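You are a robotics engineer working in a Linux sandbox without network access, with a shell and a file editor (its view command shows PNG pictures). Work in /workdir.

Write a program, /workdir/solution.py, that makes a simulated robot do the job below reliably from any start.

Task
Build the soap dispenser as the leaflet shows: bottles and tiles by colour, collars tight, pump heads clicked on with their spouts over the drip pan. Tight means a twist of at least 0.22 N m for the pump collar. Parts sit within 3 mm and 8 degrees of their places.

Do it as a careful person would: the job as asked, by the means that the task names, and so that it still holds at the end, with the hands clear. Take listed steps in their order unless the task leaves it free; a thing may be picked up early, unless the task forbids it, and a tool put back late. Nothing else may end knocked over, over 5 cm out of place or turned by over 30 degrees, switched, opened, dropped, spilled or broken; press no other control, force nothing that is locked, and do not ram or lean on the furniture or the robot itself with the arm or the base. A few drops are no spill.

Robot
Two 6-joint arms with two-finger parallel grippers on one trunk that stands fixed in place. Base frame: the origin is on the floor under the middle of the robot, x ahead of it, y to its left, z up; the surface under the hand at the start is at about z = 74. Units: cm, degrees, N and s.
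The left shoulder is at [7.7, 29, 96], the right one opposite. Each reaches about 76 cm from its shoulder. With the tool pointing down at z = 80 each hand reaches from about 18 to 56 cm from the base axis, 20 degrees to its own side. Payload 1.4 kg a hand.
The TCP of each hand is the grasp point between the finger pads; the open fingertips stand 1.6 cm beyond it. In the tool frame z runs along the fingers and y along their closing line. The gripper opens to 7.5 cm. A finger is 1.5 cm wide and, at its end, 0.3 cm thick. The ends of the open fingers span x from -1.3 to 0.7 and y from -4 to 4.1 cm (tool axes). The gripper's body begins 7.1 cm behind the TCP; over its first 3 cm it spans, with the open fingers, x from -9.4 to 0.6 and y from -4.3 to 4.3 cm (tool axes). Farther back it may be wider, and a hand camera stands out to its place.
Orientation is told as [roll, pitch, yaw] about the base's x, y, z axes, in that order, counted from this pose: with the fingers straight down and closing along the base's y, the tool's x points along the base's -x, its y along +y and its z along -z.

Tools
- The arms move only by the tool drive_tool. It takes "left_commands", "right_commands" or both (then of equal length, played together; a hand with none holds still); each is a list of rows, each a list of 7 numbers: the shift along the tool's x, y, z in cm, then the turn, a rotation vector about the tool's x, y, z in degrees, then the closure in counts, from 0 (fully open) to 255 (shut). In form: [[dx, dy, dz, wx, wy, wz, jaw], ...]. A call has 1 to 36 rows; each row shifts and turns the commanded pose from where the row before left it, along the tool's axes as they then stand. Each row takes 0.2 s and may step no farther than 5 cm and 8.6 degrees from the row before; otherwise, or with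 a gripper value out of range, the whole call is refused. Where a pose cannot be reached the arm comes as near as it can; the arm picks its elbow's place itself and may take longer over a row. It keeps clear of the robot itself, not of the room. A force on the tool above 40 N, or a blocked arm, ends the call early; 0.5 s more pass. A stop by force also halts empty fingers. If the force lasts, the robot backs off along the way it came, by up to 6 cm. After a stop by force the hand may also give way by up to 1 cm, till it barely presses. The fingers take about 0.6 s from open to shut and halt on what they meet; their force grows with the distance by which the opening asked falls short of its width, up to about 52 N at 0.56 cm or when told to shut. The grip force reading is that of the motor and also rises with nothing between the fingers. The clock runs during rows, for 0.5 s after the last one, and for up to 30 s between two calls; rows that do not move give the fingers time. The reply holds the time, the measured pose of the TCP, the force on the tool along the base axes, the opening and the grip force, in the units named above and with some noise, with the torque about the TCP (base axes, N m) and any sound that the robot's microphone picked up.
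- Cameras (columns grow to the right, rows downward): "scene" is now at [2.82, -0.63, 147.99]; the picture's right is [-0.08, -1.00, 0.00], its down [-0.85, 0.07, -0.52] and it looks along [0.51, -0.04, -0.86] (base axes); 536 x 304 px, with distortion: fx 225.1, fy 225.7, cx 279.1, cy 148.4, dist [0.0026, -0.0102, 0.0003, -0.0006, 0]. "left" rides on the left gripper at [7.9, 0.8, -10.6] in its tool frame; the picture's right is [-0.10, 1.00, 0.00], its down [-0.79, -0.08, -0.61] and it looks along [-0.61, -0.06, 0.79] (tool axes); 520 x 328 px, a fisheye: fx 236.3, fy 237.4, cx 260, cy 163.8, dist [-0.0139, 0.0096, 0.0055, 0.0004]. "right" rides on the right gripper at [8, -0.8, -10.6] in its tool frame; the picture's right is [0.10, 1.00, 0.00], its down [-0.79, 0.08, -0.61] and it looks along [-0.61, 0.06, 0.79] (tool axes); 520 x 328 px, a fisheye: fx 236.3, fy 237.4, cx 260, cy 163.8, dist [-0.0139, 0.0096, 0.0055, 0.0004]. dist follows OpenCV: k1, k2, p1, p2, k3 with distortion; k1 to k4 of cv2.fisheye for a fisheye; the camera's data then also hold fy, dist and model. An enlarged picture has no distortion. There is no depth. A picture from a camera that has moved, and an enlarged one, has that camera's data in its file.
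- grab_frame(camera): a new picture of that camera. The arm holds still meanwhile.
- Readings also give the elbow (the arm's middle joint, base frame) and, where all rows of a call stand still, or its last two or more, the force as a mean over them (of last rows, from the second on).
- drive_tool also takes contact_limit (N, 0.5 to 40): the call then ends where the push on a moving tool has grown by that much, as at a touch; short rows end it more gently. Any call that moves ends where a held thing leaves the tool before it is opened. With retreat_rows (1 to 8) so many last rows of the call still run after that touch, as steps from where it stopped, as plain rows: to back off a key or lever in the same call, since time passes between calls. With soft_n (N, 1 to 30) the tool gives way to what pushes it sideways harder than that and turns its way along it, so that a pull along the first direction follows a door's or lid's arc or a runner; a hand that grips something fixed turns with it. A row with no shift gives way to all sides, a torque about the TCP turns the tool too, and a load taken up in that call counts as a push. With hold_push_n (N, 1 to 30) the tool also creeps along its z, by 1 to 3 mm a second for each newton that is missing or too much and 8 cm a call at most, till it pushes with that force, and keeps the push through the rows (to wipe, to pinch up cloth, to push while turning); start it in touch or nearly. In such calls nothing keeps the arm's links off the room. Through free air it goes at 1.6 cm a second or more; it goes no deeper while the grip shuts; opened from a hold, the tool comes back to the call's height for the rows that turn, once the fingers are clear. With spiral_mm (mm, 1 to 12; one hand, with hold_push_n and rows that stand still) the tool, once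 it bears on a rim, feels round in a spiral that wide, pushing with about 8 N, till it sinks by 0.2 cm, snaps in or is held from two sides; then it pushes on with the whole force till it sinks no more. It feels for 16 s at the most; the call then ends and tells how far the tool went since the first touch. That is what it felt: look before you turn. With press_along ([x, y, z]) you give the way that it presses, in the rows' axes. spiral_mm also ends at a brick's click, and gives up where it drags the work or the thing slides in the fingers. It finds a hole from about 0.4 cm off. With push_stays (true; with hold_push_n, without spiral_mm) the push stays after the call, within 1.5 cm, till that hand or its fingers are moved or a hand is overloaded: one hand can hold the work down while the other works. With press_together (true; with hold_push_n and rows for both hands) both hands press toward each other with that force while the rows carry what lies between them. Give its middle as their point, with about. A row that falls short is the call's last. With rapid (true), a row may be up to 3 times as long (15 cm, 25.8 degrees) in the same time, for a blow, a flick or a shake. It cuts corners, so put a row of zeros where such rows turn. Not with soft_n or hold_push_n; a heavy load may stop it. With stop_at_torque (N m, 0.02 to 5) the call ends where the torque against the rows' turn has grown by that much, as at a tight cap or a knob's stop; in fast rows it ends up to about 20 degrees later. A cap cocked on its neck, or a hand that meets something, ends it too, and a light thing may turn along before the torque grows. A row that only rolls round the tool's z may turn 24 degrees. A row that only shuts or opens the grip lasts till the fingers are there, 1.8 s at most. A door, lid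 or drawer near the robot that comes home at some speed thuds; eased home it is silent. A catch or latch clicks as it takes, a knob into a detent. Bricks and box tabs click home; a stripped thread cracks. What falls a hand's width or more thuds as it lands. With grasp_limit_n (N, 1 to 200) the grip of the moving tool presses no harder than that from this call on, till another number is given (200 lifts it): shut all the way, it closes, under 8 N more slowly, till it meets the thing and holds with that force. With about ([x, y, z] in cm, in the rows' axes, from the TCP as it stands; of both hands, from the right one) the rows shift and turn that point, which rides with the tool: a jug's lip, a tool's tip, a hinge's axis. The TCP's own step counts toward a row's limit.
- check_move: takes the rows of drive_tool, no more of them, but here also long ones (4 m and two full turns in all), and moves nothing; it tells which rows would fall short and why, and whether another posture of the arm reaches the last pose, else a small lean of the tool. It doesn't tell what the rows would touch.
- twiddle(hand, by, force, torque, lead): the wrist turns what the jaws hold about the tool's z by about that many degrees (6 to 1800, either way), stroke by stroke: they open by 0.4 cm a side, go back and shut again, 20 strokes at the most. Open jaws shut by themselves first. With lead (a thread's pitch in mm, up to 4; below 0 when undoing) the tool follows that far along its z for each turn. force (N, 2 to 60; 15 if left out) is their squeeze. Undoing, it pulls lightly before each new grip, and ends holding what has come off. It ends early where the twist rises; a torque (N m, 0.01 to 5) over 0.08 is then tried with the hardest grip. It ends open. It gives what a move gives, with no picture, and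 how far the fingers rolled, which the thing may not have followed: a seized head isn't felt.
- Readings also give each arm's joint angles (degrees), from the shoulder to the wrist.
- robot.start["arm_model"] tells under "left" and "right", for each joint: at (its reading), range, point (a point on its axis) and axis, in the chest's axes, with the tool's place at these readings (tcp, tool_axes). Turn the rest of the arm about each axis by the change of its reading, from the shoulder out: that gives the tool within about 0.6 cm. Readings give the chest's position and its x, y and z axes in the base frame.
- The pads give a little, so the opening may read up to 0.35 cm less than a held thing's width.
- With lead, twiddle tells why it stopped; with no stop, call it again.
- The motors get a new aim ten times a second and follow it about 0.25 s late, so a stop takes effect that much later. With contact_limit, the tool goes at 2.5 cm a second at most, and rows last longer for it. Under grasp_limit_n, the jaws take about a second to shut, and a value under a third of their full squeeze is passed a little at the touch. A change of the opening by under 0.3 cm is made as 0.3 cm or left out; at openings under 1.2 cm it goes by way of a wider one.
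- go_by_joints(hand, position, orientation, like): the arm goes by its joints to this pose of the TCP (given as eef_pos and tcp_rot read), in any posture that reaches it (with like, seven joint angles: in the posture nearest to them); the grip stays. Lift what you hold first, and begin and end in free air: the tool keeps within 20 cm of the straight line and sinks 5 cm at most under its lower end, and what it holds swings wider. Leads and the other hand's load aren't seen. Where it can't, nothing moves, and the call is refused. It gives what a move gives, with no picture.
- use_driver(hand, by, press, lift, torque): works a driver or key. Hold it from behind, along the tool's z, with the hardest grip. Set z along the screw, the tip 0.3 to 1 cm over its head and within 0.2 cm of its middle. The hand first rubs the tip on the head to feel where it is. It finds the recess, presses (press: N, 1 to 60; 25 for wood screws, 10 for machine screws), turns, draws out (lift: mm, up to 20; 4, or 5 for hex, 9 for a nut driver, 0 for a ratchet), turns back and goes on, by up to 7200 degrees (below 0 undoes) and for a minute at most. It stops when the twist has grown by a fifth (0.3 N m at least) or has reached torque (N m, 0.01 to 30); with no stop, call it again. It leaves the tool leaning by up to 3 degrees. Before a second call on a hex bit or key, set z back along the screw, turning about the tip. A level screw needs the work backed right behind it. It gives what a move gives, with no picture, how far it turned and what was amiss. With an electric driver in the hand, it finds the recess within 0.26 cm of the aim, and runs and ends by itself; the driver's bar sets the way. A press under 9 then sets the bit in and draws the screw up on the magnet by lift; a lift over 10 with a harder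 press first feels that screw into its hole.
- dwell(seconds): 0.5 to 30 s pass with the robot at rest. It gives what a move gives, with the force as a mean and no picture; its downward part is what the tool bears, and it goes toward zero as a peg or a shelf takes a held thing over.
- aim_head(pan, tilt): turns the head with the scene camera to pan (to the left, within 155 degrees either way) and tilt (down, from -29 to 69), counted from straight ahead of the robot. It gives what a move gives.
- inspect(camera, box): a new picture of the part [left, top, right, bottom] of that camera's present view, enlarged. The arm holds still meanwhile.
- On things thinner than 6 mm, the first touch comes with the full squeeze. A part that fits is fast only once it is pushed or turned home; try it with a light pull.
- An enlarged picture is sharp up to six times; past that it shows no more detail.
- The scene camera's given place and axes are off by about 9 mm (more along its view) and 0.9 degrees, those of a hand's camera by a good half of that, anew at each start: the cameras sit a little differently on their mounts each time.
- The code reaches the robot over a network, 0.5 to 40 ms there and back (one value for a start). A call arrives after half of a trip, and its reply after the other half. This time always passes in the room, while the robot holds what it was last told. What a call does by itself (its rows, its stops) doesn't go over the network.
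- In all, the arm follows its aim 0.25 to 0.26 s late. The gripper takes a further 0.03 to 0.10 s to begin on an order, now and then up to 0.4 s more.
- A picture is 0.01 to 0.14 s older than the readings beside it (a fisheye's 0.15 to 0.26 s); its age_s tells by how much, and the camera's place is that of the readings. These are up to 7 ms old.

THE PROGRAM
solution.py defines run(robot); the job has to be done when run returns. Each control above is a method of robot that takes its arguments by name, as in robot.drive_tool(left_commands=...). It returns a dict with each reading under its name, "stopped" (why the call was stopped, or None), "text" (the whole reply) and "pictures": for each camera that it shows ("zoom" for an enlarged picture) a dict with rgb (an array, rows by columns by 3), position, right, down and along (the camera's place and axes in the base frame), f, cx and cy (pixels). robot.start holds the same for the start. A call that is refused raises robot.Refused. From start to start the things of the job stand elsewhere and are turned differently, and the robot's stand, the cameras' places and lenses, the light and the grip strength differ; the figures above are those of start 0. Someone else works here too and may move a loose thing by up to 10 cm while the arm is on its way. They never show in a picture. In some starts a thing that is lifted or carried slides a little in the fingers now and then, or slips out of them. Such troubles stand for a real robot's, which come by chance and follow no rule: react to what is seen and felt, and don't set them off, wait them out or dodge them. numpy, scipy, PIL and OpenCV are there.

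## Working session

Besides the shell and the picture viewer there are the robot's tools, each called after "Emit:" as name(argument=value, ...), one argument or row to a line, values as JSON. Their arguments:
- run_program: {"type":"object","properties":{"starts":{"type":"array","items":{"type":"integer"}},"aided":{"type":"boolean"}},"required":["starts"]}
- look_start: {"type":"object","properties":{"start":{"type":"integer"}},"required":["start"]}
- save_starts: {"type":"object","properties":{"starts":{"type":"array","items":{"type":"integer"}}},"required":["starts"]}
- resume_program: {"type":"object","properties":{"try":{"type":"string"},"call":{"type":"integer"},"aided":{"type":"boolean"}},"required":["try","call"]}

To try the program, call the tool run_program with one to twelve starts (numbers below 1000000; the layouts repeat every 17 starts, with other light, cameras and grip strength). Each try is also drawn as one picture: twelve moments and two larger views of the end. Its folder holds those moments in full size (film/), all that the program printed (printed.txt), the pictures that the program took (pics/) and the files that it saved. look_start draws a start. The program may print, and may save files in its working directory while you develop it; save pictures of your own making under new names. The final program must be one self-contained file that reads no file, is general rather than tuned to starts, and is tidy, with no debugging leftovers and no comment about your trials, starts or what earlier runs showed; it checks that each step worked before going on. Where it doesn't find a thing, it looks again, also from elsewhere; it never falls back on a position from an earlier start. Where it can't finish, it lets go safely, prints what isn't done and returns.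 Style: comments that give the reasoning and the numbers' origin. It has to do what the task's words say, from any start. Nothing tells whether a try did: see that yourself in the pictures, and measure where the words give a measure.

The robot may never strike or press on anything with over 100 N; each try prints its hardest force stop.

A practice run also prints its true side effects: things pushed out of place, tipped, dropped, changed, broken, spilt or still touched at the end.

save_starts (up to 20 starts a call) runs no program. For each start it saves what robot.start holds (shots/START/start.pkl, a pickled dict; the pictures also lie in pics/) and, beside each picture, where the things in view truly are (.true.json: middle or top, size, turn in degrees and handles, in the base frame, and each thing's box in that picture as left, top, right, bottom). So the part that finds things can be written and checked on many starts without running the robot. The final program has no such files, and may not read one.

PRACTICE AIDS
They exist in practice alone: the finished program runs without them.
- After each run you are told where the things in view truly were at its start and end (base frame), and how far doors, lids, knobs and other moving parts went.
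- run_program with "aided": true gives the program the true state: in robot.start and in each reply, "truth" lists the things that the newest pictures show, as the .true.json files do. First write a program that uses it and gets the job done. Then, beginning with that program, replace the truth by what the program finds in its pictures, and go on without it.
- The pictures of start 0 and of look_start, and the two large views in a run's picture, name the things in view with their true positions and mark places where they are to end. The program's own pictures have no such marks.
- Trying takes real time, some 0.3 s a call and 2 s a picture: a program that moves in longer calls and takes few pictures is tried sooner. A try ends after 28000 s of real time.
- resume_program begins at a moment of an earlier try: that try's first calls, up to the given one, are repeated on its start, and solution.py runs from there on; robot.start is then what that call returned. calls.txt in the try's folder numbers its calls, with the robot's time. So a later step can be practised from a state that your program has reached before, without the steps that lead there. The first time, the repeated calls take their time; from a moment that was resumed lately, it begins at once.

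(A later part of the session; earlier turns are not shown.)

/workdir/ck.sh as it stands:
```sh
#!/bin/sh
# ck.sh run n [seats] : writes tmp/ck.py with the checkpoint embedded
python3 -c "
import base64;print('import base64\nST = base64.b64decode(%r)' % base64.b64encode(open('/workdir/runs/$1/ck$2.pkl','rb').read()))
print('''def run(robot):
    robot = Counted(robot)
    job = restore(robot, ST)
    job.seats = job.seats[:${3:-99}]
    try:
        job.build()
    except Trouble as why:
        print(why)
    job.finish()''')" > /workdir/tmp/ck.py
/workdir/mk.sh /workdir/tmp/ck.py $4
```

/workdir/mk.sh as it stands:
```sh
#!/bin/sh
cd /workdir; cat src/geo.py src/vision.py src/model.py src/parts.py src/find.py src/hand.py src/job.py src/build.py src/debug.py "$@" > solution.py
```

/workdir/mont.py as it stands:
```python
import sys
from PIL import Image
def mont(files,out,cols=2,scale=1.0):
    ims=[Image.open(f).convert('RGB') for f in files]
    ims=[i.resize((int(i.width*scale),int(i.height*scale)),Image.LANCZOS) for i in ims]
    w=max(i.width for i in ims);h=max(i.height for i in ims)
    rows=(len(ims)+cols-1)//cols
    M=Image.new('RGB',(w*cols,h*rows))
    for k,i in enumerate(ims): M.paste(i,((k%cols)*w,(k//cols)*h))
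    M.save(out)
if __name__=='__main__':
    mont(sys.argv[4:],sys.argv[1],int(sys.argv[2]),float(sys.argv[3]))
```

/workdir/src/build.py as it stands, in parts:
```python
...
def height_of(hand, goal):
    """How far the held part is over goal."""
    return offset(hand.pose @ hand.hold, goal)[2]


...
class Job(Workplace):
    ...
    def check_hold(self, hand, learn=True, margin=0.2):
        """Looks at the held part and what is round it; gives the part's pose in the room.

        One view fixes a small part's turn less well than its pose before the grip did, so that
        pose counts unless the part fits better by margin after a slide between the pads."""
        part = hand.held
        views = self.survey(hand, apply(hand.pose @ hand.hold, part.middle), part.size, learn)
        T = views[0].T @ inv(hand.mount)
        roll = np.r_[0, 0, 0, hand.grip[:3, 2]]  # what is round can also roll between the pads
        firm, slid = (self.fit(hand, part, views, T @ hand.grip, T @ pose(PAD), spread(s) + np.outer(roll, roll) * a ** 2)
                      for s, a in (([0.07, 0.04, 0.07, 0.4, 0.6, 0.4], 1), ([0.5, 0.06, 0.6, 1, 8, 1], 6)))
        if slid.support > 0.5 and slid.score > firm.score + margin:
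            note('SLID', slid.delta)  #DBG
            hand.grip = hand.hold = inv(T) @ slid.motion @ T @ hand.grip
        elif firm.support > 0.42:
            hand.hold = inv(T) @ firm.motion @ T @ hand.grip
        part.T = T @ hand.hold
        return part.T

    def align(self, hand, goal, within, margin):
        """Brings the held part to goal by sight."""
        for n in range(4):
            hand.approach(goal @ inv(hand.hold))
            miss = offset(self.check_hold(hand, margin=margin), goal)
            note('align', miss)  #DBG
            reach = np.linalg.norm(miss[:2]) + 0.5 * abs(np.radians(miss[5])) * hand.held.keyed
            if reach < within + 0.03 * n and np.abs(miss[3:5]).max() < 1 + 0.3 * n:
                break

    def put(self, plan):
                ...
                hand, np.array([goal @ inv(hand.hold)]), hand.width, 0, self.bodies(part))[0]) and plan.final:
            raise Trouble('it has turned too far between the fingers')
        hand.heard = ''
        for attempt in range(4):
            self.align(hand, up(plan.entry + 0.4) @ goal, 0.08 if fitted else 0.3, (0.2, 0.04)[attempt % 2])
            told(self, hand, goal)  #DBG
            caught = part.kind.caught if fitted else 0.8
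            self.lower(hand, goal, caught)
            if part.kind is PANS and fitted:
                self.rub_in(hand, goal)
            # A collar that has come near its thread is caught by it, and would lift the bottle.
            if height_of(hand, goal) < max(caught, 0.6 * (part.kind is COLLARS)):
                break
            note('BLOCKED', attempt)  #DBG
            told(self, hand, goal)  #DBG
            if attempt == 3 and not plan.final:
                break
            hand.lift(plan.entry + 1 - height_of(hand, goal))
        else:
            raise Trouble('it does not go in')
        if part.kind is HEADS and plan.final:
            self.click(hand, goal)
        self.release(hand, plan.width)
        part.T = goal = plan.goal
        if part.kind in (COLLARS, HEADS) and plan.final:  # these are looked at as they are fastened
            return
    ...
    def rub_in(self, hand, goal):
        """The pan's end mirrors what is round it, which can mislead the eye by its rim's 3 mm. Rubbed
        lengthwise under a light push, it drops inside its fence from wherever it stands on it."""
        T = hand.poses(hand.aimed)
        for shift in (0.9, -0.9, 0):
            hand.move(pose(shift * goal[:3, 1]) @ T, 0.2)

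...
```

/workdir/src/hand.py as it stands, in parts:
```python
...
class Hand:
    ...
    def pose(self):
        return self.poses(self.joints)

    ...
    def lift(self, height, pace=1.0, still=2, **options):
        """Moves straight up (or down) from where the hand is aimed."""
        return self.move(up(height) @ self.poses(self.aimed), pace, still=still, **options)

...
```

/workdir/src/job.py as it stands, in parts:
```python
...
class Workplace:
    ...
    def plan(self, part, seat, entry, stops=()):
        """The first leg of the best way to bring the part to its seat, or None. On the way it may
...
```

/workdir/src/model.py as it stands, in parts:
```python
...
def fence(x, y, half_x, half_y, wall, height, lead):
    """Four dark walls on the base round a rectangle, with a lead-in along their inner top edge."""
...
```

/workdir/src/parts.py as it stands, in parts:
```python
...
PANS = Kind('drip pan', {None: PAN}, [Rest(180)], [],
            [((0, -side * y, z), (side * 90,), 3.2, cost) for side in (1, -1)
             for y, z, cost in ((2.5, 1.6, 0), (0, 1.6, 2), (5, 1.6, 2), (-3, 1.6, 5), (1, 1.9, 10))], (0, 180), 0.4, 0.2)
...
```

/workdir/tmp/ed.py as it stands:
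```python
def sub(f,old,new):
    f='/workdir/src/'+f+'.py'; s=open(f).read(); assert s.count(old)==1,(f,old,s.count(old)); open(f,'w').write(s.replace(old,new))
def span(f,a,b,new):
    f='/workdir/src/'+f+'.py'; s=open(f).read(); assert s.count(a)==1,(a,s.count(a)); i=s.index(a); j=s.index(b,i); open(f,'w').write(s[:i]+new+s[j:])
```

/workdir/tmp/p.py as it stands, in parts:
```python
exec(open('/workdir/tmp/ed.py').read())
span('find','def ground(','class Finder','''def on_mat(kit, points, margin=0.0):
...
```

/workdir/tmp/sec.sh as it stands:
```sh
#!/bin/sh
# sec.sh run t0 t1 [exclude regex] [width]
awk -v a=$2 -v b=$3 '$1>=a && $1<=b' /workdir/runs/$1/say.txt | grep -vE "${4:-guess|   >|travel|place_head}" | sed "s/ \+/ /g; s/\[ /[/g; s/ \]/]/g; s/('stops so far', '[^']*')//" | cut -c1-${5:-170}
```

```bash
cd /workdir && grep -n "=====\|TROUBLE" runs/031_start21/say.txt; tmp/sec.sh 031_start21 299 345 "guess|place_head" 230
```

```text
112:303 ===== drip pan right final True tilts 11.31 10.0 cost 7.82 [46.2  -4.09 76.45] 
225:376 TROUBLE drip pan something holds the arm up 
347:454 ===== drip pan left final True tilts 32.59 35.0 cost 10.88 [46.2  -4.09 76.45] 
303 > l 20 [41.56 1.52 96.56] lag [0.08 0.13 0.1] [0.06 0.09 -0.13] F [-0.44 0.91 -0.39] M [-0.03 0.03 -0.03] w 5.03 0.1 
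303 locate left [-0.06 -0.02 0. 0.18 0.02 -0.09] sd [0.18 0.18 0.18] [0.03 0.03 0.04] 0.85 1176 [f100]
303 FOUND drip pan [46.17 1.89 76.65] 0.01 1.82 
303 ===== drip pan right final True tilts 11.31 10.0 cost 7.82 [46.2 -4.09 76.45] 
303 travel left [27. 47. 101.] rise 0 lack 0.1 
311 > l 20 [27.2 47.12 100.91] lag [0.17 0.09 -0.08] [0.27 0.08 -0.21] F [2.17 1.3 1.36] M [0.02 -0.03 0.02] w 5.03 0.0 
311 travel right [46.12 -0.78 82.88] rise 2 lack 0.1 
317 > r 26 [46.01 -0.75 82.94] lag [-0.21 0.06 -0.01] [0.02 -0.18 -0.12] F [0.77 0.14 1.21] M [0.02 0.02 0.01] w 4.75 0.1 
317 locate right [0.09 -0.15 -0.24 -0.49 -0.05 -0.07] sd [0.23 0.22 0.21] [0.01 0.01 0.01] 0.85 1089 [f101]
317 fit drip pan [-0.03 -0.09 0.18 0.3 1.48 0.41] [0.03 0.03 0.07 0.4 2.5 0.13] sup 0.87 0.91 score 0.75 165 [f102]
317 fit drip pan [-0.03 -0.09 0.18 0.3 1.5 0.41] [0.03 0.03 0.07 0.4 2.49 0.13] sup 0.89 0.92 score 0.75 167 [f103]
317 pick miss [-0.01 -0.03 3.64] 2.18 
319 > r 6 [46.03 -0.88 79.1] lag [-0.13 0.01 0.02] [-0.44 -0.27 -0.2] F [-1.33 -0.48 1.57] M [-0.02 0.05 -0.03] w 4.75 0.1 
319 locate right [0.07 -0.04 -0.02 -0.24 -0.32 0.23] sd [0.13 0.13 0.11] [0.01 0.01 0.01] 0.87 906 [f104]
319 fit drip pan [0.01 0.02 -0.04 0.25 0.35 0.01] [0.02 0.05 0.08 0.95 1.76 0.14] sup 0.94 0.8 score 0.69 173 [f105]
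319 fit drip pan [0.01 0.28 -0.03 0.24 0.67 0.03] [0.03 0.07 0.08 1.18 2.29 0.16] sup 0.95 0.88 score 0.69 186 [f106]
319 pick miss [-0.05 -0.06 0.08] 0.89 
322 > r 2 [46.09 -0.92 78.91] lag [-0.16 0.04 -0.17] [-0.14 -0.17 0.03] F [-0.28 -0.22 0.39] M [0.05 -0.04 0.01] w 3.13 31.1 {'grasp_limit_n': 30} 
323 > r 6 [46.04 -0.92 82.31] lag [-0.15 -0.06 -0.3] [-0.33 0.16 -0.02] F [-0.05 0.26 -1.87] M [0.01 0.02 -0.04] w 3.13 30.4 
323 travel right [46.2 -6.77 81.22] rise 2 lack 0.3 
325 > r 8 [46.08 -6.86 81.29] lag [-0.1 -0.13 0.02] [-0.09 0.18 -0.09] F [-0.35 -0.01 0.82] M [-0.02 0.01 -0.05] w 3.13 30.4 
325 locate right [0.15 -0.32 -0.01 -0.4 -0.22 -0.01] sd [0.2 0.19 0.16] [0.01 0.01 0.02] 0.82 859 [f107]
325 fit drip pan [-0.09 0.03 -0.13 -0.12 0.17 -0.21] [0.02 0.01 0.05 0.39 0.49 0.16] sup 0.9 0.69 score 0.47 154 [f108]
325 fit drip pan [0.25 0.01 -0.36 0.01 -1.2 -0.14] [0.02 0.02 0.07 0.92 0.82 0.21] sup 0.89 0.9 score 0.74 127 [f109]
325 SLID [0.25 0.01 -0.36 0.01 -1.2 -0.14] 
328 > r 6 [46.11 -6.43 79.43] lag [-0.04 -0.07 0.14] [-0.36 -0.24 -0.13] F [-1.6 -0.61 1.41] M [-0.03 -0.01 -0.02] w 3.13 30.3 
328 locate right [-0.01 0.08 -0.03 0.09 -0.03 0.19] sd [0.11 0.1 0.09] [0.01 0.01 0.01] 0.87 927 [f110]
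328 fit drip pan [-0. -0.03 0.07 0.06 0.13 0.03] [0.02 0.01 0.05 0.39 0.49 0.13] sup 0.84 0.85 score 0.55 168 [f111]
328 fit drip pan [0.07 0.03 -0.76 0. -0.03 -0.05] [0.02 0.01 0.05 0.94 0.6 0.17] sup 0.93 0.86 score 0.76 180 [f112]
328 SLID [0.07 0.03 -0.76 0. -0.03 -0.05] 
328 align [-0.15 -0.07 0.84 0.07 -0.07 0.11] 
330 > r 6 [46.23 -6.27 78.75] lag [0.02 0.03 0.31] [0.24 -0.14 -0.28] F [-0.12 0.27 6.05] M [0.01 0.15 -0.04] w 3.13 30.6 
330 locate right [0.03 0.07 0.14 0.25 -0.04 0.04] sd [0.08 0.08 0.08] [0.01 0.01 0.01] 0.88 904 [f113]
330 fit drip pan [0.01 0.01 -0.01 0.05 0.06 0.2] [0.03 0.01 0.06 0.39 0.54 0.16] sup 0.59 0.55 score 0.46 113 [f114]
330 fit drip pan [0.02 0.05 -0.63 0.15 -1.18 0.08] [0.03 0.02 0.05 0.92 0.65 0.18] sup 0.89 0.78 score 0.74 159 [f115]
330 SLID [0.02 0.05 -0.63 0.15 -1.18 0.08] 
330 align [-0.04 -0.02 1.01 1.58 -0.18 -0.31] 
332 > r 6 [46.23 -6.14 78.68] lag [-0.09 0.02 0.81] [-0.27 0.05 -0.55] F [2.33 2.41 17.67] M [-0.02 0.29 -0.08] w 3.13 30.1 
332 locate right [-0. 0.02 0.22 -0.05 -0.13 -0.28] sd [0.13 0.11 0.1] [0.01 0.01 0.01] 0.87 852 [f116]
332 fit drip pan [-0.04 0. 0.04 0.01 -0.75 -0.2] [0.02 0.01 0.04 0.39 0.45 0.16] sup 0.85 0.65 score 0.6 141 [f117]
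332 fit drip pan [-0.33 0. -0.02 -0.03 -2.43 -0.06] [0.03 0.02 0.06 0.89 0.73 0.17] sup 0.87 0.86 score 0.75 151 [f118]
332 align [-0.07 0.09 0.94 0.53 -0.09 -0.35] 
332 TRUTH [('steel drip pan', [45.5, -4.3, 77.5], -91.0, 1)] 
332 felt [-0.07 0.09 1.74 0.53 -0.09 -0.35] 
334 > r 6 [46.12 -5.83 78.86] lag [-0.14 -0.67 0.76] [-1.47 0.49 -0.24] F [-4.8 -3.9 14.2] M [0.11 0.16 0.01] w 3.13 30.3 
337 > r 11 [46.27 -6.33 78.74] lag [-0.04 0.71 0.68] [1.68 0.08 -0.26] F [-0.1 4.1 15.8] M [-0.12 0.12 -0.02] w 3.13 30.9 
339 > r 6 [46.21 -6.11 78.73] lag [-0.12 0.08 0.64] [0.54 0.25 -0.09] F [-3.9 -3. 14.4] M [0.18 0.16 0.01] w 3.13 30.5 
339 BLOCKED 0 
339 TRUTH [('steel drip pan', [45.5, -4.3, 77.5], -91.0, 1)] 
340 > r 3 [46.19 -6.05 78.73] lag [-0.11 0.08 0.82] [0.23 0.36 -0.17] F [-4.08 -2.71 16.21] M [0.15 0.17 0.] w 3.13 30.3 
342 > r 6 [46.24 -6.16 78.63] lag [-0.1 0.09 0.71] [-0.02 -0.01 -0.49] F [0.63 2.64 20.12] M [-0.06 0.28 -0.07] w 3.13 30.7 
342 locate right [-0.01 0.05 0.16 -0.07 -0.2 -0.03] sd [0.18 0.17 0.14] [0.01 0.01 0.01] 0.87 844 [f119]
342 fit drip pan [-0.03 -0.01 0.03 0.01 -0.32 0.07] [0.03 0.01 0.05 0.39 0.49 0.16] sup 0.82 0.77 score 0.61 123 [f120]
342 fit drip pan [-0.36 0. -0.15 -0.03 -3.21 -0.02] [0.04 0.02 0.07 0.89 0.78 0.18] sup 0.87 0.87 score 0.75 146 [f121]
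342 SLID [-0.36 0. -0.15 -0.03 -3.21 -0.02] 
342 align [-0.06 0.38 1.11 2.34 -0.18 -0.54] 
344 > r 6 [46.25 -6.29 78.66] lag [-0.14 0.34 0.97] [0.42 -0.01 -0.67] F [-2.37 3.35 25.03] M [-0.01 0.11 -0.11] w 3.15 31.1 
344 locate right [-0.02 0.19 0.08 0.16 -0.09 0.26] sd [0.1 0.1 0.08] [0.01 0.01 0.01] 0.88 863 [f122]
344 fit drip pan [0. -0. -0. -0.01 -0.41 0.07] [0.03 0.01 0.04 0.39 0.47 0.15] sup 0.83 0.84 score 0.66 127 [f123]
344 fit drip pan [-0.06 -0. -0.1 -0.03 -1.92 0.11] [0.04 0.03 0.07 0.91 0.85 0.17] sup 0.83 0.85 score 0.74 120 [f124]
344 SLID [-0.06 -0. -0.1 -0.03 -1.92 0.11] 
344 align [-0.06 0.42 1.18 2.47 -0.04 -0.53] 
```

```bash
cd /workdir && for r in runs/02[149]_*; do grep -B2 SLID $r/say.txt | grep -v '^--' | awk -v r=${r#runs/} '{l[NR%3]=$0} NR%3==0 {a=l[1]; b=l[2]; sub(/\[.*\] sup/,"",a); sub(/.*sup/,"",b); print r, a, "|", b, $0}' ; done | sed 's/ \+/ /g; s/\[ /[/g; s/_start/_/; s/score//g' | cut -c1-190
```

```text
021_0 332 fit orange bottle 0.25  0.1 50 [f208] | 0.66  0.46 141 [f209] 332 SLID [0.4 -0.02 0.21 -0.2 1.86 -0.45] 
021_0 893 fit collar 0.91  0.47 182 [f459] | 0.9  0.52 186 [f460] 893 SLID [0.05 -0.01 -0.08 0.05 -1.03 -0.55] 
021_0 915 fit collar 0.88  0.44 185 [f489] | 0.9  0.52 185 [f490] 915 SLID [0.12 -0. 0.09 -0.07 -1.28 -0.37] 
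021_0 983 fit collar 0.61  0.28 137 [f559] | 0.75  0.42 157 [f560] 983 SLID [-0.07 -0.01 0.37 -0.12 0.17 0.87] 
021_0 1070 fit collar 0.86  0.43 170 [f675] | 0.86  0.49 170 [f676] 1070 SLID [-0.09 0. 0.11 0.3 1.18 0.21] 
021_0 1082 fit collar 0.6  0.3 126 [f695] | 0.91  0.55 178 [f696] 1082 SLID [-0.04 -0.01 0. -0.2 5.27 -1.32] 
021_0 1258 fit collar 0.8  0.43 78 [f809] | 0.86  0.47 87 [f810] 1258 SLID [0.09 0.02 -0.21 -0.12 -0.02 -0.29] 
021_0 1386 fit collar 0.79  0.37 84 [f909] | 0.93  0.47 104 [f910] 1386 SLID [0.25 -0.03 -0.29 0.28 -0.76 -0.46] 
021_1 109 fit green tile 0.9  0.36 112 [f047] | 0.96  0.58 129 [f048] 109 SLID [0.13 -0. -0.11 0.03 -7.69 -0.16] 
021_1 118 fit green tile 0.92  0.48 65 [f059] | 0.94  0.89 65 [f060] 118 SLID [0.01 0. 0.07 0.03 3.29 0.05] 
021_1 474 fit pump insert 0.84  0.49 202 [f332] | 0.85  0.54 201 [f333] 474 SLID [0. 0. 0.22 0.34 1.35 0.6 ] 
021_1 542 fit pump insert 0.88  0.43 39 [f383] | 0.97  0.75 61 [f384] 542 SLID [0.15 0. 0.23 0.32 0.3 -0.06] 
021_10 97 fit green tile 0.52  0.33 80 [f026] | 0.84  0.55 125 [f027] 97 SLID [0.09 -0. -0.35 0.17 -10.87 0.12] 
021_10 151 fit green tile 0.54  0.2 90 [f095] | 0.87  0.6 130 [f096] 151 SLID [0.11 0.02 0.42 0.12 -2.54 0.36] 
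021_10 201 fit green tile 0.92  0.51 86 [f143] | 0.98  0.86 87 [f144] 201 SLID [-0.13 0.01 0.01 0.51 7.99 1.05] 
021_10 205 fit green tile 0.96  0.69 143 [f146] | 0.95  0.76 137 [f147] 205 SLID [-0.13 -0.01 0.15 -0.34 2.65 -0.22] 
021_10 207 fit green tile 0.97  0.78 134 [f149] | 0.96  0.85 137 [f150] 207 SLID [-0.02 0. -0.02 -0.46 2.98 -0.28] 
021_10 211 fit green tile 0.96  0.79 131 [f155] | 0.95  0.84 128 [f156] 211 SLID [-0.08 -0.01 0.14 -0.19 3.33 -0.11] 
021_10 272 fit orange tile 0.57  0.27 72 [f203] | 0.78  0.48 108 [f204] 272 SLID [-0.13 -0.03 -0.19 0.25 -9.28 0.32] 
021_10 320 fit orange tile 0.7  0.34 113 [f258] | 0.79  0.56 152 [f259] 320 SLID [-0.2 0.01 -0.14 -0.13 7.25 0. ] 
021_12 152 fit orange tile 0.64  0.4 63 [f068] | 0.93  0.62 94 [f069] 152 SLID [-0.27 0. -0.11 0.02 0.82 0.06] 
021_12 183 fit drip pan 0.9  0.57 152 [f098] | 0.94  0.81 152 [f099] 183 SLID [-0.02 0.01 -0.38 -0.04 -1.1 0.09] 
021_14 82 fit green tile 0.5  0.34 68 [f023] | 0.87  0.55 122 [f024] 82 SLID [0.15 0. -0.34 0.06 -10.79 0.01] 
021_14 284 fit pink bottle 0.95  0.66 196 [f227] | 0.97  0.74 205 [f228] 284 SLID [-0.15 -0. -0.11 -0.1 0.3 0.08] 
021_14 369 fit pink bottle 0.97  0.68 196 [f326] | 0.97  0.74 196 [f327] 369 SLID [-0.17 -0. -0.03 -0.12 0.51 0.31] 
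021_14 448 fit orange bottle 0.47  0.3 101 [f416] | 0.54  0.38 111 [f417] 448 SLID [-0.06 0. 0.06 -1.07 2.72 -1.96] 
021_14 466 fit orange bottle 0.79  0.36 176 [f434] | 0.9  0.6 207 [f435] 466 SLID [-0. 0.01 -0.07 0.73 3.84 1.06] 
021_14 813 fit collar 0.59  0.29 107 [f719] | 0.91  0.51 149 [f720] 813 SLID [-0.03 0.01 0.03 0.68 5.26 -0.37] 
021_14 998 fit collar 0.81  0.33 176 [f754] | 0.87  0.53 184 [f755] 998 SLID [-0.07 -0.01 0.05 -0.07 2.54 -0.61] 
021_3 218 fit pink bottle 0.82  0.57 176 [f146] | 0.79  0.62 175 [f147] 218 SLID [-0.1 0. -0.06 -0.5 0.44 0.34] 
021_3 330 fit pump insert 0.54  0.23 29 [f250] | 0.91  0.46 39 [f251] 330 SLID [-0.21 -0. -0.03 -0.3 2.05 0.37] 
021_3 442 fit collar 0.51  0.28 113 [f329] | 0.88  0.56 167 [f330] 442 SLID [-0.28 -0.01 -0.11 0.97 -0.24 1.01] 
021_3 636 fit collar 0.77  0.35 141 [f373] | 0.85  0.48 135 [f374] 636 SLID [-0.11 -0.02 0.03 -0.76 3.18 -0.55] 
021_3 1014 fit pump head 0.78  0.48 75 [f446] | 0.98  0.7 89 [f447] 1014 SLID [-0.12 0. -0.34 0.35 0.01 0.66] 
021_3 1173 fit pump head 0.7  0.44 70 [f515] | 0.94  0.68 96 [f516] 1173 SLID [0.16 0.01 -0.27 0.75 -2.24 1.43] 
021_8 110 fit green tile 0.66  0.36 101 [f044] | 0.89  0.58 148 [f045] 110 SLID [0.12 0.01 -0.12 0.15 -8.43 0.23] 
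021_8 206 fit orange tile 0.92  0.49 69 [f122] | 0.92  0.81 68 [f123] 206 SLID [0.06 -0.01 0.07 -0.06 0.33 -0.04] 
021_8 554 fit collar 0.53  0.27 102 [f363] | 0.85  0.51 142 [f364] 554 SLID [-0.1 0.01 0.02 -0.4 4.18 0.71] 
024_24 171 fit drip pan 0.79  0.38 118 [f077] | 0.94  0.65 121 [f078] 171 SLID [-0.02 -0. 0.05 -0.07 4.41 -0.05] 
024_24 719 fit collar 0.87  0.52 164 [f298] | 0.95  0.57 183 [f299] 719 SLID [-0.12 0.01 0.08 -0.28 -0.3 -0.29] 
024_25 179 fit orange tile 0.26  0.26 71 [f074] | 0.77  0.53 160 [f075] 179 SLID [0.05 0.02 -0.35 1.12 -17.43 0.99] 
024_27 1212 fit pump head 0.78  0.44 96 [f370] | 0.92  0.48 118 [f371] 1212 SLID [0.15 0.01 -0.19 0.84 0.33 0.16] 
024_28 206 fit drip pan 0.61  0.29 115 [f101] | 0.8  0.5 151 [f102] 206 SLID [0.76 -0.04 0.38 -0.05 -1.5 -0.19] 
024_28 208 fit drip pan 0.49  0.27 95 [f104] | 0.72  0.51 140 [f105] 208 SLID [0.65 -0. 0.34 -0.01 -2.8 -0.06] 
024_28 247 fit drip pan 0.69  0.43 144 [f122] | 0.8  0.56 153 [f123] 247 SLID [0.13 0.03 -0.23 -0.04 5.6 -0. ] 
024_28 250 fit drip pan 0.62  0.48 106 [f125] | 0.74  0.56 120 [f126] 250 SLID [0.24 -0.04 0.29 0.15 5.23 0.3 ] 
024_33 1214 fit pump head 0.91  0.61 88 [f370] | 0.92  0.67 88 [f371] 1214 SLID [0.12 -0.01 0.01 -0.53 0.5 -1.26] 
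029_20 1283 fit pump head 0.74 0.66  0.49 80 [f397] | 0.99 0.97  0.76 94 [f398] 1283 SLID [0.19 -0. -0.34 0. -0.67 0.28] 
029_30 107 fit pink tile 0.7 0.48  0.43 138 [f038] | 0.96 0.92  0.66 171 [f039] 107 SLID [0.11 -0. 0.29 0.05 -2.3 -0.07] 
029_30 462 fit collar 0.32 0.1  0.16 67 [f232] | 0.9 0.94  0.53 171 [f233] 462 SLID [0.21 -0.01 0.26 0.58 0.01 0.26] 
029_30 1061 fit pump head 0.84 0.74  0.54 102 [f331] | 0.87 0.79  0.61 103 [f332] 1061 SLID [0.08 0. -0.11 -0.59 1.84 -0.65] 
029_30 1172 fit pump head 0.51 0.3  0.26 42 [f373] | 0.82 0.59  0.52 54 [f374] 1172 SLID [0.3 -0.02 -0.16 0.2 6.31 0.21] 
029_42 1305 fit pump head 0.31 0.19  0.19 22 [f352] | 0.7 0.38  0.39 58 [f353] 1305 SLID [-0.01 0.02 -0.08 1.19 -2.65 -4.13] 
029_45 192 fit drip pan 0.31 0.19  0.11 58 [f082] | 0.68 0.49  0.37 61 [f083] 192 SLID [-0.4 0. 0.27 0.14 13.98 0.15] 
```

```bash
cd /workdir && python3 mont.py tmp/m.png 2 0.8 runs/031_start21/f111.jpg runs/031_start21/f112.jpg;  tmp/sec.sh 031_start21 376 505 "guess|place_head|locate|travel" 200 | cut -c1-200 | tail -62
```

```text
437 > r 6 [46.08 -0.29 78.41] lag [-0.09 -0.62 0.31] [-1.27 0.47 0.03] F [-5. -5.6 6.] M [0.01 -0.11 0.02] w 3.15 31.8  
440 > r 10 [46.26 -0.86 78.41] lag [0.05 0.7 0.44] [1.44 -0.03 -0.18] F [3. 6.6 10.4] M [-0.28 0.19 -0.08] w 3.16 31.0  
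442 > r 6 [46.16 -0.56 78.41] lag [-0.04 0.1 0.43] [0.59 0.24 0.16] F [-4.4 -3. 7.9] M [-0.02 0.1 -0.02] w 3.15 31.6  
442 BLOCKED 3 
442 TRUTH [('steel drip pan', [45.5, 1.2, 77.7], -90.0, 2)] 
444 > r 2 [46.21 -0.47 78.62] lag [-0. 0.19 0.64] [0.69 0.15 0.14] F [0.32 -0.14 0.43] M [0.01 0.04 0.] w 4.06 0.1  
445 > r 6 [46.24 -0.52 81.74] lag [0.09 0.07 -0.3] [0.38 0.16 0.14] F [-1.56 -1.52 -1.75] M [0.07 0. 0.01] w 4.06 0.0  
449 > r 17 [43.79 1.91 90.85] lag [0.16 0.05 -0.06] [0.25 0.19 0.43] F [-4.87 -4.15 -1.4] M [0.01 0. 0.03] w 4.06 0.2  
449 fit drip pan [-0.05 0.21 0.16 0.62 -0.18 -0.13] [0.04 0.05 0.07 0.74 0.56 0.37] sup 0.94 0.61 score 0.64 283 [f186]
449 fit drip pan [0.1 0.41 -0.08 -0.58 -1.61 -0.75] [0.03 0.07 0.06 1.37 0.67 0.62] sup 0.97 0.89 score 0.73 287 [f187]
449 RESULT drip pan True [-0.05 0.22 0.16 0.62 -0.18 -0.13] 
449 TRUTH [('steel drip pan', [45.5, 1.2, 77.6], -90.0, 2), ('green name tile', [48.7, 1.5, 78.0], -90.0, 0)] 
452 > r 2 [43.87 1.76 90.57] lag [0.19 0.03 -0.04] [0.25 0.19 0.43] F [0.44 0.29 0.] M [-0.03 0. 0.] w 5.04 0.2  
454 > r 6 [43.68 1.69 94.76] lag [0.08 -0.11 0.04] [0.32 0.09 0.03] F [-6.67 -5.49 -2.52] M [0.06 -0.05 0.02] w 5.04 0.0  
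454 CHECKPOINT 344 drip pan cpu 84.65 
454 ===== drip pan left final True tilts 32.59 35.0 cost 10.88 [46.2 -4.09 76.45] 
459 > r 21 [27.3 -46.98 100.83] lag [0.27 -0.03 -0.24] [-0.19 0.17 -0.12] F [2.87 -2.23 1.8] M [-0.02 0.07 -0.03] w 5.04 0.2  
464 > l 19 [46.02 7.31 83.08] lag [-0.05 -0.05 -0.28] [0.4 0.23 0.03] F [-0.9 0.22 1.13] M [0.02 0.01 0.03] w 4.73 0.1  
464 fit drip pan [0.12 0.06 0.1 -2.83 -0.2 -0.37] [0.02 0.07 0.05 0.24 1.26 0.16] sup 0.99 0.98 score 0.68 160 [f189]
464 fit drip pan [0.12 -0.17 0.07 -2.51 -0.19 -0.38] [0.02 0.08 0.05 0.25 1.76 0.17] sup 0.92 0.3 score 0.64 144 [f190]
464 pick miss [-0.21 -0.2 3.98] 3.33 
466 > l 7 [46.18 7.56 78.97] lag [-0.02 0.06 -0.19] [0.31 0.26 0.18] F [-3.45 0.36 1.14] M [0.02 0.05 0.01] w 4.73 0.0  
466 fit drip pan [0.03 0.01 -0.1 0.88 -0.12 0.33] [0.02 0.08 0.04 0.28 0.96 0.2] sup 0.86 0.86 score 0.54 112 [f192]
466 fit drip pan [0.04 0.02 -0.1 0.9 -0.18 0.34] [0.02 0.11 0.04 0.29 1.03 0.21] sup 0.86 0.86 score 0.54 112 [f193]
466 pick miss [-0.15 0.1 -0.18] 0.79 
468 > l 6 [46.16 7.53 79.16] lag [-0.05 0.05 -0.01] [0.12 0.04 -0.13] F [-3.58 1.07 1.5] M [0.01 0.01 0.] w 4.73 0.0  
468 fit drip pan [-0.1 0.03 -0.12 0.8 0.26 -0.64] [0.03 0.08 0.04 0.19 0.93 0.21] sup 0.9 0.86 score 0.59 103 [f195]
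468 fit drip pan [-0.1 0.05 -0.11 0.84 0.29 -0.69] [0.03 0.11 0.04 0.2 1. 0.22] sup 0.93 0.88 score 0.61 106 [f196]
468 pick miss [-0.04 0.02 0.05] 0.92 
471 > l 2 [46.2 7.45 79.19] lag [-0.01 -0.05 -0.] [-0.08 -0.13 -0.21] F [0.88 -0.55 0.93] M [0.01 0.04 -0.03] w 3.11 29.8 {'grasp_limit_n': 30}  
472 > l 6 [46.11 7.51 82.5] lag [-0.12 0.03 -0.17] [0.12 0.13 -0.19] F [0.6 -0.56 -2.5] M [-0.01 0.03 -0.01] w 3.11 29.7  
475 > l 8 [46.09 1.4 81.01] lag [-0.12 0.04 -0.01] [0.15 0.03 -0.53] F [-0.18 0.1 1.47] M [0.04 0.03 0.02] w 3.11 29.9  
475 fit drip pan [0.04 0.01 0.02 -0.22 0.38 -0.28] [0.04 0.01 0.05 0.33 0.23 0.27] sup 0.88 0.89 score 0.53 97 [f198]
475 fit drip pan [0.11 0.01 -0.02 -0.19 1.11 -0.22] [0.06 0.02 0.08 0.62 0.26 0.45] sup 0.96 0.95 score 0.56 102 [f199]
477 > l 6 [46.13 1.54 79.44] lag [-0.05 0.23 -0.06] [0.45 0.3 0.2] F [0.02 -0.15 0.95] M [0.11 0.01 0.05] w 3.11 30.0  
477 fit drip pan [0.04 0. 0.02 -0.25 0.46 -0.32] [0.04 0.02 0.05 0.33 0.23 0.26] sup 0.9 0.96 score 0.59 95 [f201]
477 fit drip pan [0.15 0.01 -0.07 -0.1 1.24 -0.05] [0.07 0.02 0.1 0.6 0.25 0.44] sup 0.95 0.96 score 0.58 101 [f202]
477 align [-0.01 0.28 -0.14 0.54 0.33 0.34] 
479 > l 6 [46.1 1.39 79.42] lag [-0.07 0.08 -0.09] [0.21 -0.12 0.16] F [-0.65 -0.03 0.58] M [0.09 0.04 0.02] w 3.11 30.3  
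479 fit drip pan [0.04 0. 0.02 -0.24 0.43 -0.31] [0.04 0.02 0.05 0.33 0.24 0.27] sup 0.88 0.86 score 0.54 95 [f204]
479 fit drip pan [0.07 0. -0.01 -0.25 0.62 -0.27] [0.06 0.02 0.09 0.61 0.26 0.45] sup 0.9 0.95 score 0.58 94 [f205]
479 align [-0.07 0.07 -0.1 0.13 -0.07 0.12] 
481 > l 6 [46.26 1.42 79.54] lag [0.08 0.1 0.04] [0.08 -0.11 0.05] F [-6.06 2.05 0.68] M [0.04 -0.03 0.02] w 3.11 30.1  
481 fit drip pan [0.04 0. 0.02 -0.24 0.35 -0.29] [0.04 0.01 0.05 0.33 0.26 0.26] sup 0.83 0.91 score 0.53 96 [f207]
481 fit drip pan [0.09 0. -0.01 -0.16 0.84 -0.22] [0.06 0.02 0.08 0.6 0.28 0.44] sup 0.9 0.92 score 0.56 103 [f208]
481 align [0.07 0.08 0.05 -0.07 -0.08 -0.01] 
481 TRUTH [('steel drip pan', [45.5, -4.9, 78.1], -90.0, 0)] 
483 > l 2 [46.23 1.41 79.15] lag [0.07 0.1 0.11] [0.06 -0.05 -0.02] F [-0.2 0.1 -0.3] M [0.02 0. 0.] w 3.11 30.5  
484 > l 2 [46.3 1.32 78.74] lag [0.14 -0.01 0.15] [-0.34 -0.23 -0.1] F [-5.7 2.4 0.] M [0.08 -0.04 0.05] w 3.11 30.4  
485 > l 2 [46.24 1.27 78.58] lag [0.08 -0.06 0.43] [-0.66 -0.01 -0.18] F [0.6 0.4 5.5] M [0.13 0. -0.01] w 3.11 29.8  
485 felt [0.04 -0.08 -0.05 -0.77 0.04 -0.2] 
486 > l 6 [46.28 1.46 78.54] lag [0.13 -0.79 0.43] [-1.95 -0.1 -0.42] F [3. -4.4 1.5] M [0.13 0.06 0.07] w 3.11 29.7  
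489 > l 11 [46.05 0.82 78.47] lag [-0.03 0.47 0.36] [0.15 0.19 -0.17] F [-4.7 7.7 9.] M [-0.14 -0.04 -0.17] w 3.11 29.4  
491 > l 6 [46.2 1.06 78.53] lag [0.04 -0.28 0.39] [-0.77 0.02 -0.1] F [3.8 -1.1 4.2] M [0.16 0.11 0.03] w 3.11 30.0  
492 > l 2 [46.24 1.05 78.58] lag [0.08 -0.29 0.44] [-0.87 -0.07 0.06] F [-0.32 0.19 1.35] M [0. -0.02 0.01] w 4.0 0.0  
494 > l 6 [46.26 1.26 82.03] lag [0.07 -0.09 -0.11] [-0.39 0.08 0.14] F [-0.03 0.09 -2.39] M [-0.04 -0.07 0.] w 4.0 0.0  
498 > l 18 [41.2 -4.03 90.5] lag [0.06 0.04 0.08] [-0.52 -0.09 -0.35] F [-2.69 4.09 -1.27] M [-0.01 0.02 -0.04] w 4.0 0.1  
498 fit drip pan [0.06 -0.06 -0. -0.07 -0.41 -0.07] [0.04 0.04 0.05 0.63 0.39 0.5] sup 0.98 0.93 score 0.72 340 [f210]
498 fit drip pan [0.08 -0.07 -0.03 0.05 -0.58 0.02] [0.05 0.06 0.06 1.02 0.45 0.79] sup 0.98 0.94 score 0.73 341 [f211]
498 RESULT drip pan True [0.06 -0.06 -0. -0.07 -0.41 -0.07] 
498 TRUTH [('steel drip pan', [45.5, -5.1, 77.2], -90.0, 0), ('pink name tile', [48.7, -5.0, 78.0], -90.0, 0)] 
504 > l 22 [27.17 47.07 100.92] lag [0.09 0.09 -0.13] [-0.1 -0.27 -0.05] F [-0.34 -0.74 -0.61] M [0.03 0.01 0.01] w 4.0 0.0  
```

View /workdir/tmp/m.png

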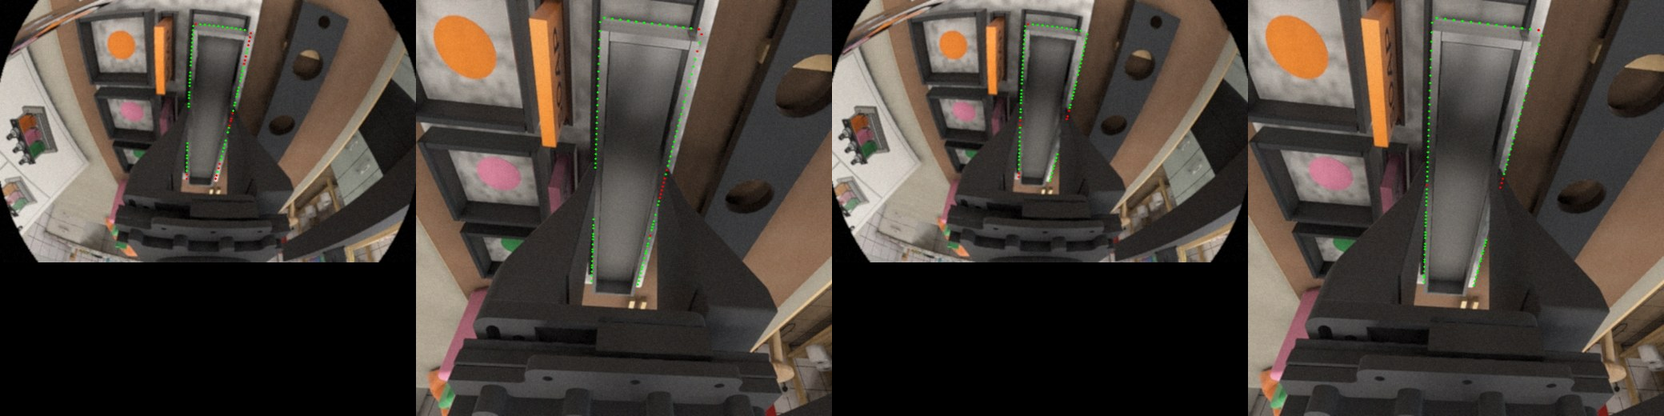

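```bash
cd /workdir && cat > tmp/e.py <<'E'
exec(open('/workdir/tmp/ed.py').read())
sub('build','''        if slid.support > 0.5 and slid.score > firm.score + margin:
''','''        # The edges of its fence can suit the pale pan better than its own do.
        if slid.support > 0.5 and slid.score > firm.score + margin and not (part.kind is PANS and firm.support > 0.7):
''')
sub('build','''            if part.kind is PANS and fitted:''','''            if part.kind is PANS and plan.final:''')
sub('build','''        lengthwise under a light push, it drops inside its fence from wherever it stands on it."""''',
'''        lengthwise under a light push, it drops inside its fence. The soft arm takes up half of each stroke."""''')
sub('build','(0.9, -0.9, 0)','(1.2, -1.2, 0)')
sub('build','''            hand.lift(plan.entry + 1 - height_of(hand, goal))''','''            hand.lift(max(1.0, plan.entry + 1 - height_of(hand, goal)))''')
sub('build','''            if reach < within + 0.03 * n and np.abs(miss[3:5]).max() < 1 + 0.3 * n:
''','''            if reach < within + 0.03 * n and np.abs(miss[3:5]).max() < 1 + 0.3 * n or hand.force[2] > 10:
''')
sub('build','''        """Brings the held part to goal by sight."""''','''        """Brings the held part to goal by sight, unless it comes to bear on something."""''')
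E
python3 tmp/e.py; cat > tmp/x1.py <<'E'
_put = Job.put
def _p(self, plan):
    if plan.final and plan.hand.held.kind is PANS and not hasattr(self, '_once'):
        self._once = 1; plan.held_at = pose((0, 0.45, 0)) @ plan.held_at
    _put(self, plan)
Job.put = _p
E
./ck.sh 029_start21 149 4 tmp/x1.py
```

```text
(no output)
```

Emit:
resume_program(
  try="029_start21",
  call=149,
  aided=true,
)

```text
start 21: the program ran to its end; ended at 362 s after 84 calls; force stops 0; side effects: none; picture: runs/032_start21/film.png
truly, at the start (base frame, cm): green refill bottle middle [60.2, 23.7, 80.2], turned -121.0 degrees; green name tile middle [42.5, 12.4, 76.4], turned -90.0 degrees; pump insert middle [55.5, -25.5, 82.1], turned -90.0 degrees; pink refill bottle middle [56.1, 13.0, 80.2], turned 116.0 degrees; pink name tile middle [42.5, 28.0, 76.4], turned -90.0 degrees; pump insert middle [55.5, -31.0, 82.1], turned -90.0 degrees; orange refill bottle middle [56.7, 31.0, 80.2], turned -4.0 degrees; orange name tile middle [42.5, 20.2, 76.4], turned -90.0 degrees; pump insert middle [55.5, -36.5, 82.1], turned -90.0 degrees; black yoke middle [38.0, -5.0, 76.2], turned -90.0 degrees; steel drip pan middle [34.0, 20.0, 75.6], turned -90.0 degrees; pump collar middle [48.6, -23.8, 75.9], turned -113.0 degrees; pump head middle [31.5, -20.0, 75.8], turned -135.0 degrees; pump collar middle [42.7, -30.0, 75.9], turned -13.0 degrees; pump head middle [32.1, -32.4, 75.8], turned -14.0 degrees; pump collar middle [42.6, -41.3, 75.9], turned 150.0 degrees
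truly, at the end (base frame, cm): green refill bottle middle [60.2, 23.7, 80.2], turned -121.0 degrees; green name tile middle [48.7, 1.5, 78.0], turned -90.0 degrees; pump insert middle [55.5, -25.5, 82.1], turned -90.0 degrees; pink refill bottle middle [56.1, 13.0, 80.2], turned 116.0 degrees; pink name tile middle [48.7, -5.0, 78.0], turned -90.0 degrees; pump insert middle [55.5, -31.0, 82.1], turned -90.0 degrees; orange refill bottle middle [56.7, 31.0, 80.2], turned -4.0 degrees; orange name tile middle [48.7, -11.6, 78.0], turned -91.0 degrees; pump insert middle [55.5, -36.5, 82.1], turned -90.0 degrees; black yoke middle [38.0, -5.0, 76.2], turned -90.0 degrees; steel drip pan middle [45.4, -4.7, 77.4], turned -90.0 degrees; pump collar middle [48.6, -23.8, 75.9], turned -113.0 degrees; pump head middle [31.5, -20.0, 75.8], turned -135.0 degrees; pump collar middle [42.7, -30.0, 75.9], turned -13.0 degrees; pump head middle [32.1, -32.4, 75.8], turned -14.0 degrees; pump collar middle [42.6, -41.3, 75.9], turned 150.0 degrees
The dispenser is built.
```

```bash
cd /workdir && tmp/sec.sh 032_start21 319 505 "guess|place_head|locate|travel" 200 | cut -c1-200 | tail -32; n=$(grep "fit drip" runs/032_start21/say.txt | tail -2 | grep -o "f[0-9][0-9][0-9]" | sed 's#.*#runs/032_start21/&.jpg#'); python3 mont.py tmp/m.png 1 1.3 $n
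```

```text
328 fit drip pan [0.01 0.02 -0.04 0.3 0.13 0.01] [0.02 0.05 0.08 0.92 1.71 0.14] sup 0.96 0.69 score 0.7 187 [f105]
328 fit drip pan [0.01 0.03 -0.04 0.47 0.32 0.03] [0.03 0.06 0.08 1.09 2.21 0.15] sup 0.95 0.69 score 0.69 184 [f106]
328 pick miss [-0.11 -0.12 -0.05] 0.75 
330 > r 2 [46.07 -0.95 78.76] lag [-0.14 0.1 -0.06] [-0.1 -0.29 0.03] F [0.93 0.64 0.5] M [-0.14 0.09 0.05] w 3.15 31.2 {'grasp_limit_n': 30} 
331 > r 6 [46.04 -0.96 82.09] lag [-0.16 -0.01 -0.39] [-0.35 0.1 0.] F [-0.75 -0.18 -2.13] M [0.01 0.01 -0.03] w 3.13 30.4 
334 > r 8 [46.09 -6.54 81.19] lag [-0.14 -0.14 0.05] [0.27 -0.02 -0.23] F [-0.29 0. 0.78] M [-0.02 0.01 -0.05] w 3.13 30.4 
334 fit drip pan [-0.02 0.02 -0.09 -0.11 0.11 -0.35] [0.02 0.01 0.05 0.39 0.47 0.15] sup 0.89 0.74 score 0.56 149 [f108]
334 fit drip pan [0.33 0.01 -0.28 -0.06 -0.71 -0.36] [0.02 0.01 0.07 0.93 0.78 0.2] sup 0.93 0.92 score 0.71 133 [f109]
336 > r 6 [46.12 -6.4 79.47] lag [-0.05 -0.11 0.06] [-0.42 -0.09 -0.04] F [-1.09 -0.22 1.02] M [-0.04 -0.01 -0.02] w 3.13 30.3 
336 fit drip pan [-0.02 -0.01 -0.06 -0.07 0.14 -0.35] [0.02 0.01 0.05 0.39 0.47 0.13] sup 0.89 0.89 score 0.63 176 [f111]
336 fit drip pan [-0.02 -0.01 -0.12 0.04 0.02 -0.36] [0.03 0.01 0.06 0.89 0.77 0.18] sup 0.9 0.88 score 0.66 181 [f112]
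336 align [-0.09 0.07 -0.02 -0.25 -0.09 0.27] 
338 > r 6 [46.15 -6.38 79.5] lag [-0.06 0.01 0.06] [-0.17 -0.03 -0.23] F [0.66 0.81 0.61] M [-0.03 0.02 -0.05] w 3.13 30.6 
338 fit drip pan [-0.02 -0.01 -0.06 -0.08 0.22 -0.41] [0.02 0.01 0.05 0.39 0.47 0.13] sup 0.88 0.86 score 0.62 183 [f114]
338 fit drip pan [-0. -0.02 -0.12 -0.02 0.45 -0.42] [0.03 0.01 0.06 0.88 0.75 0.18] sup 0.89 0.87 score 0.65 185 [f115]
338 align [-0.08 0.04 0.06 -0.1 0.09 -0.11] 
338 TRUTH [('steel drip pan', [45.3, -4.5, 78.1], -90.0, 0)] 
340 > r 2 [46.14 -6.32 79.01] lag [-0.03 0.04 0.03] [-0.15 -0.02 -0.23] F [-2.4 -0.6 0.8] M [-0.04 0.01 -0.01] w 3.13 30.6 
341 > r 2 [46.17 -6.34 78.72] lag [0.01 0.01 0.19] [0.06 0.08 -0.11] F [-2.9 -2. 1.7] M [0.01 0.09 0.] w 3.13 31.1 
342 > r 2 [46.14 -6.36 78.63] lag [-0.03 0.01 0.5] [-0.03 0.08 -0.11] F [4.8 2.7 10.] M [-0.1 0.19 0.04] w 3.13 31.1 
342 felt [-0.06 0.03 0. 0.08 0.25 -0.09] 
344 > r 8 [45.95 -5.99 78.49] lag [-0.07 -0.93 0.44] [-1.88 -0.03 0.13] F [-2.6 -5.4 8.4] M [0.08 -0.01 0.07] w 3.13 30.9 
347 > r 14 [46.24 -6.85 78.48] lag [0.06 0.83 0.4] [1.59 -0.09 -0.] F [2.4 4.4 5.6] M [-0.09 0.06 -0.03] w 3.13 30.4 
349 > r 7 [46.14 -6.49 78.48] lag [0. -0.03 0.47] [0.56 -0.09 0.24] F [-2.2 -2.9 6.4] M [0.16 0.09 0.05] w 3.13 30.3 
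350 > r 2 [46.16 -6.45 78.58] lag [0.05 -0.05 0.56] [0.66 -0.19 0.32] F [0.86 0.23 0.87] M [0. 0.02 -0.05] w 4.03 0.1 
352 > r 6 [46.04 -6.35 81.96] lag [-0.07 0.01 -0.19] [0.08 0.03 0.34] F [0.63 -0.08 -1.89] M [0.05 -0.02 0.02] w 4.03 0.0 
356 > r 17 [43.69 -3.99 90.54] lag [-0.01 0.06 0.06] [0.19 0.14 0.08] F [-0.2 -0.38 0.02] M [0.03 0.01 0.01] w 4.03 0.0 
356 fit drip pan [0.05 0.08 0.17 0.74 -0.96 -0.49] [0.03 0.05 0.06 0.77 0.58 0.37] sup 0.96 0.91 score 0.67 278 [f117]
356 fit drip pan [0.06 0.09 0.17 0.77 -1.48 -0.46] [0.04 0.09 0.08 1.63 0.8 0.75] sup 0.97 0.9 score 0.72 279 [f118]
356 RESULT drip pan True [0.06 0.09 0.17 0.74 -0.96 -0.49] 
356 TRUTH [('steel drip pan', [45.4, -4.7, 77.4], -90.0, 1), ('pink name tile', [48.7, -5.0, 78.0], -90.0, 0)] 
362 > r 19 [27.17 -47.06 101.09] lag [0.11 -0.13 0.1] [-0.18 0.04 -0.34] F [1.59 -1.17 0.42] M [-0.06 0. -0.04] w 4.03 0.1 
```

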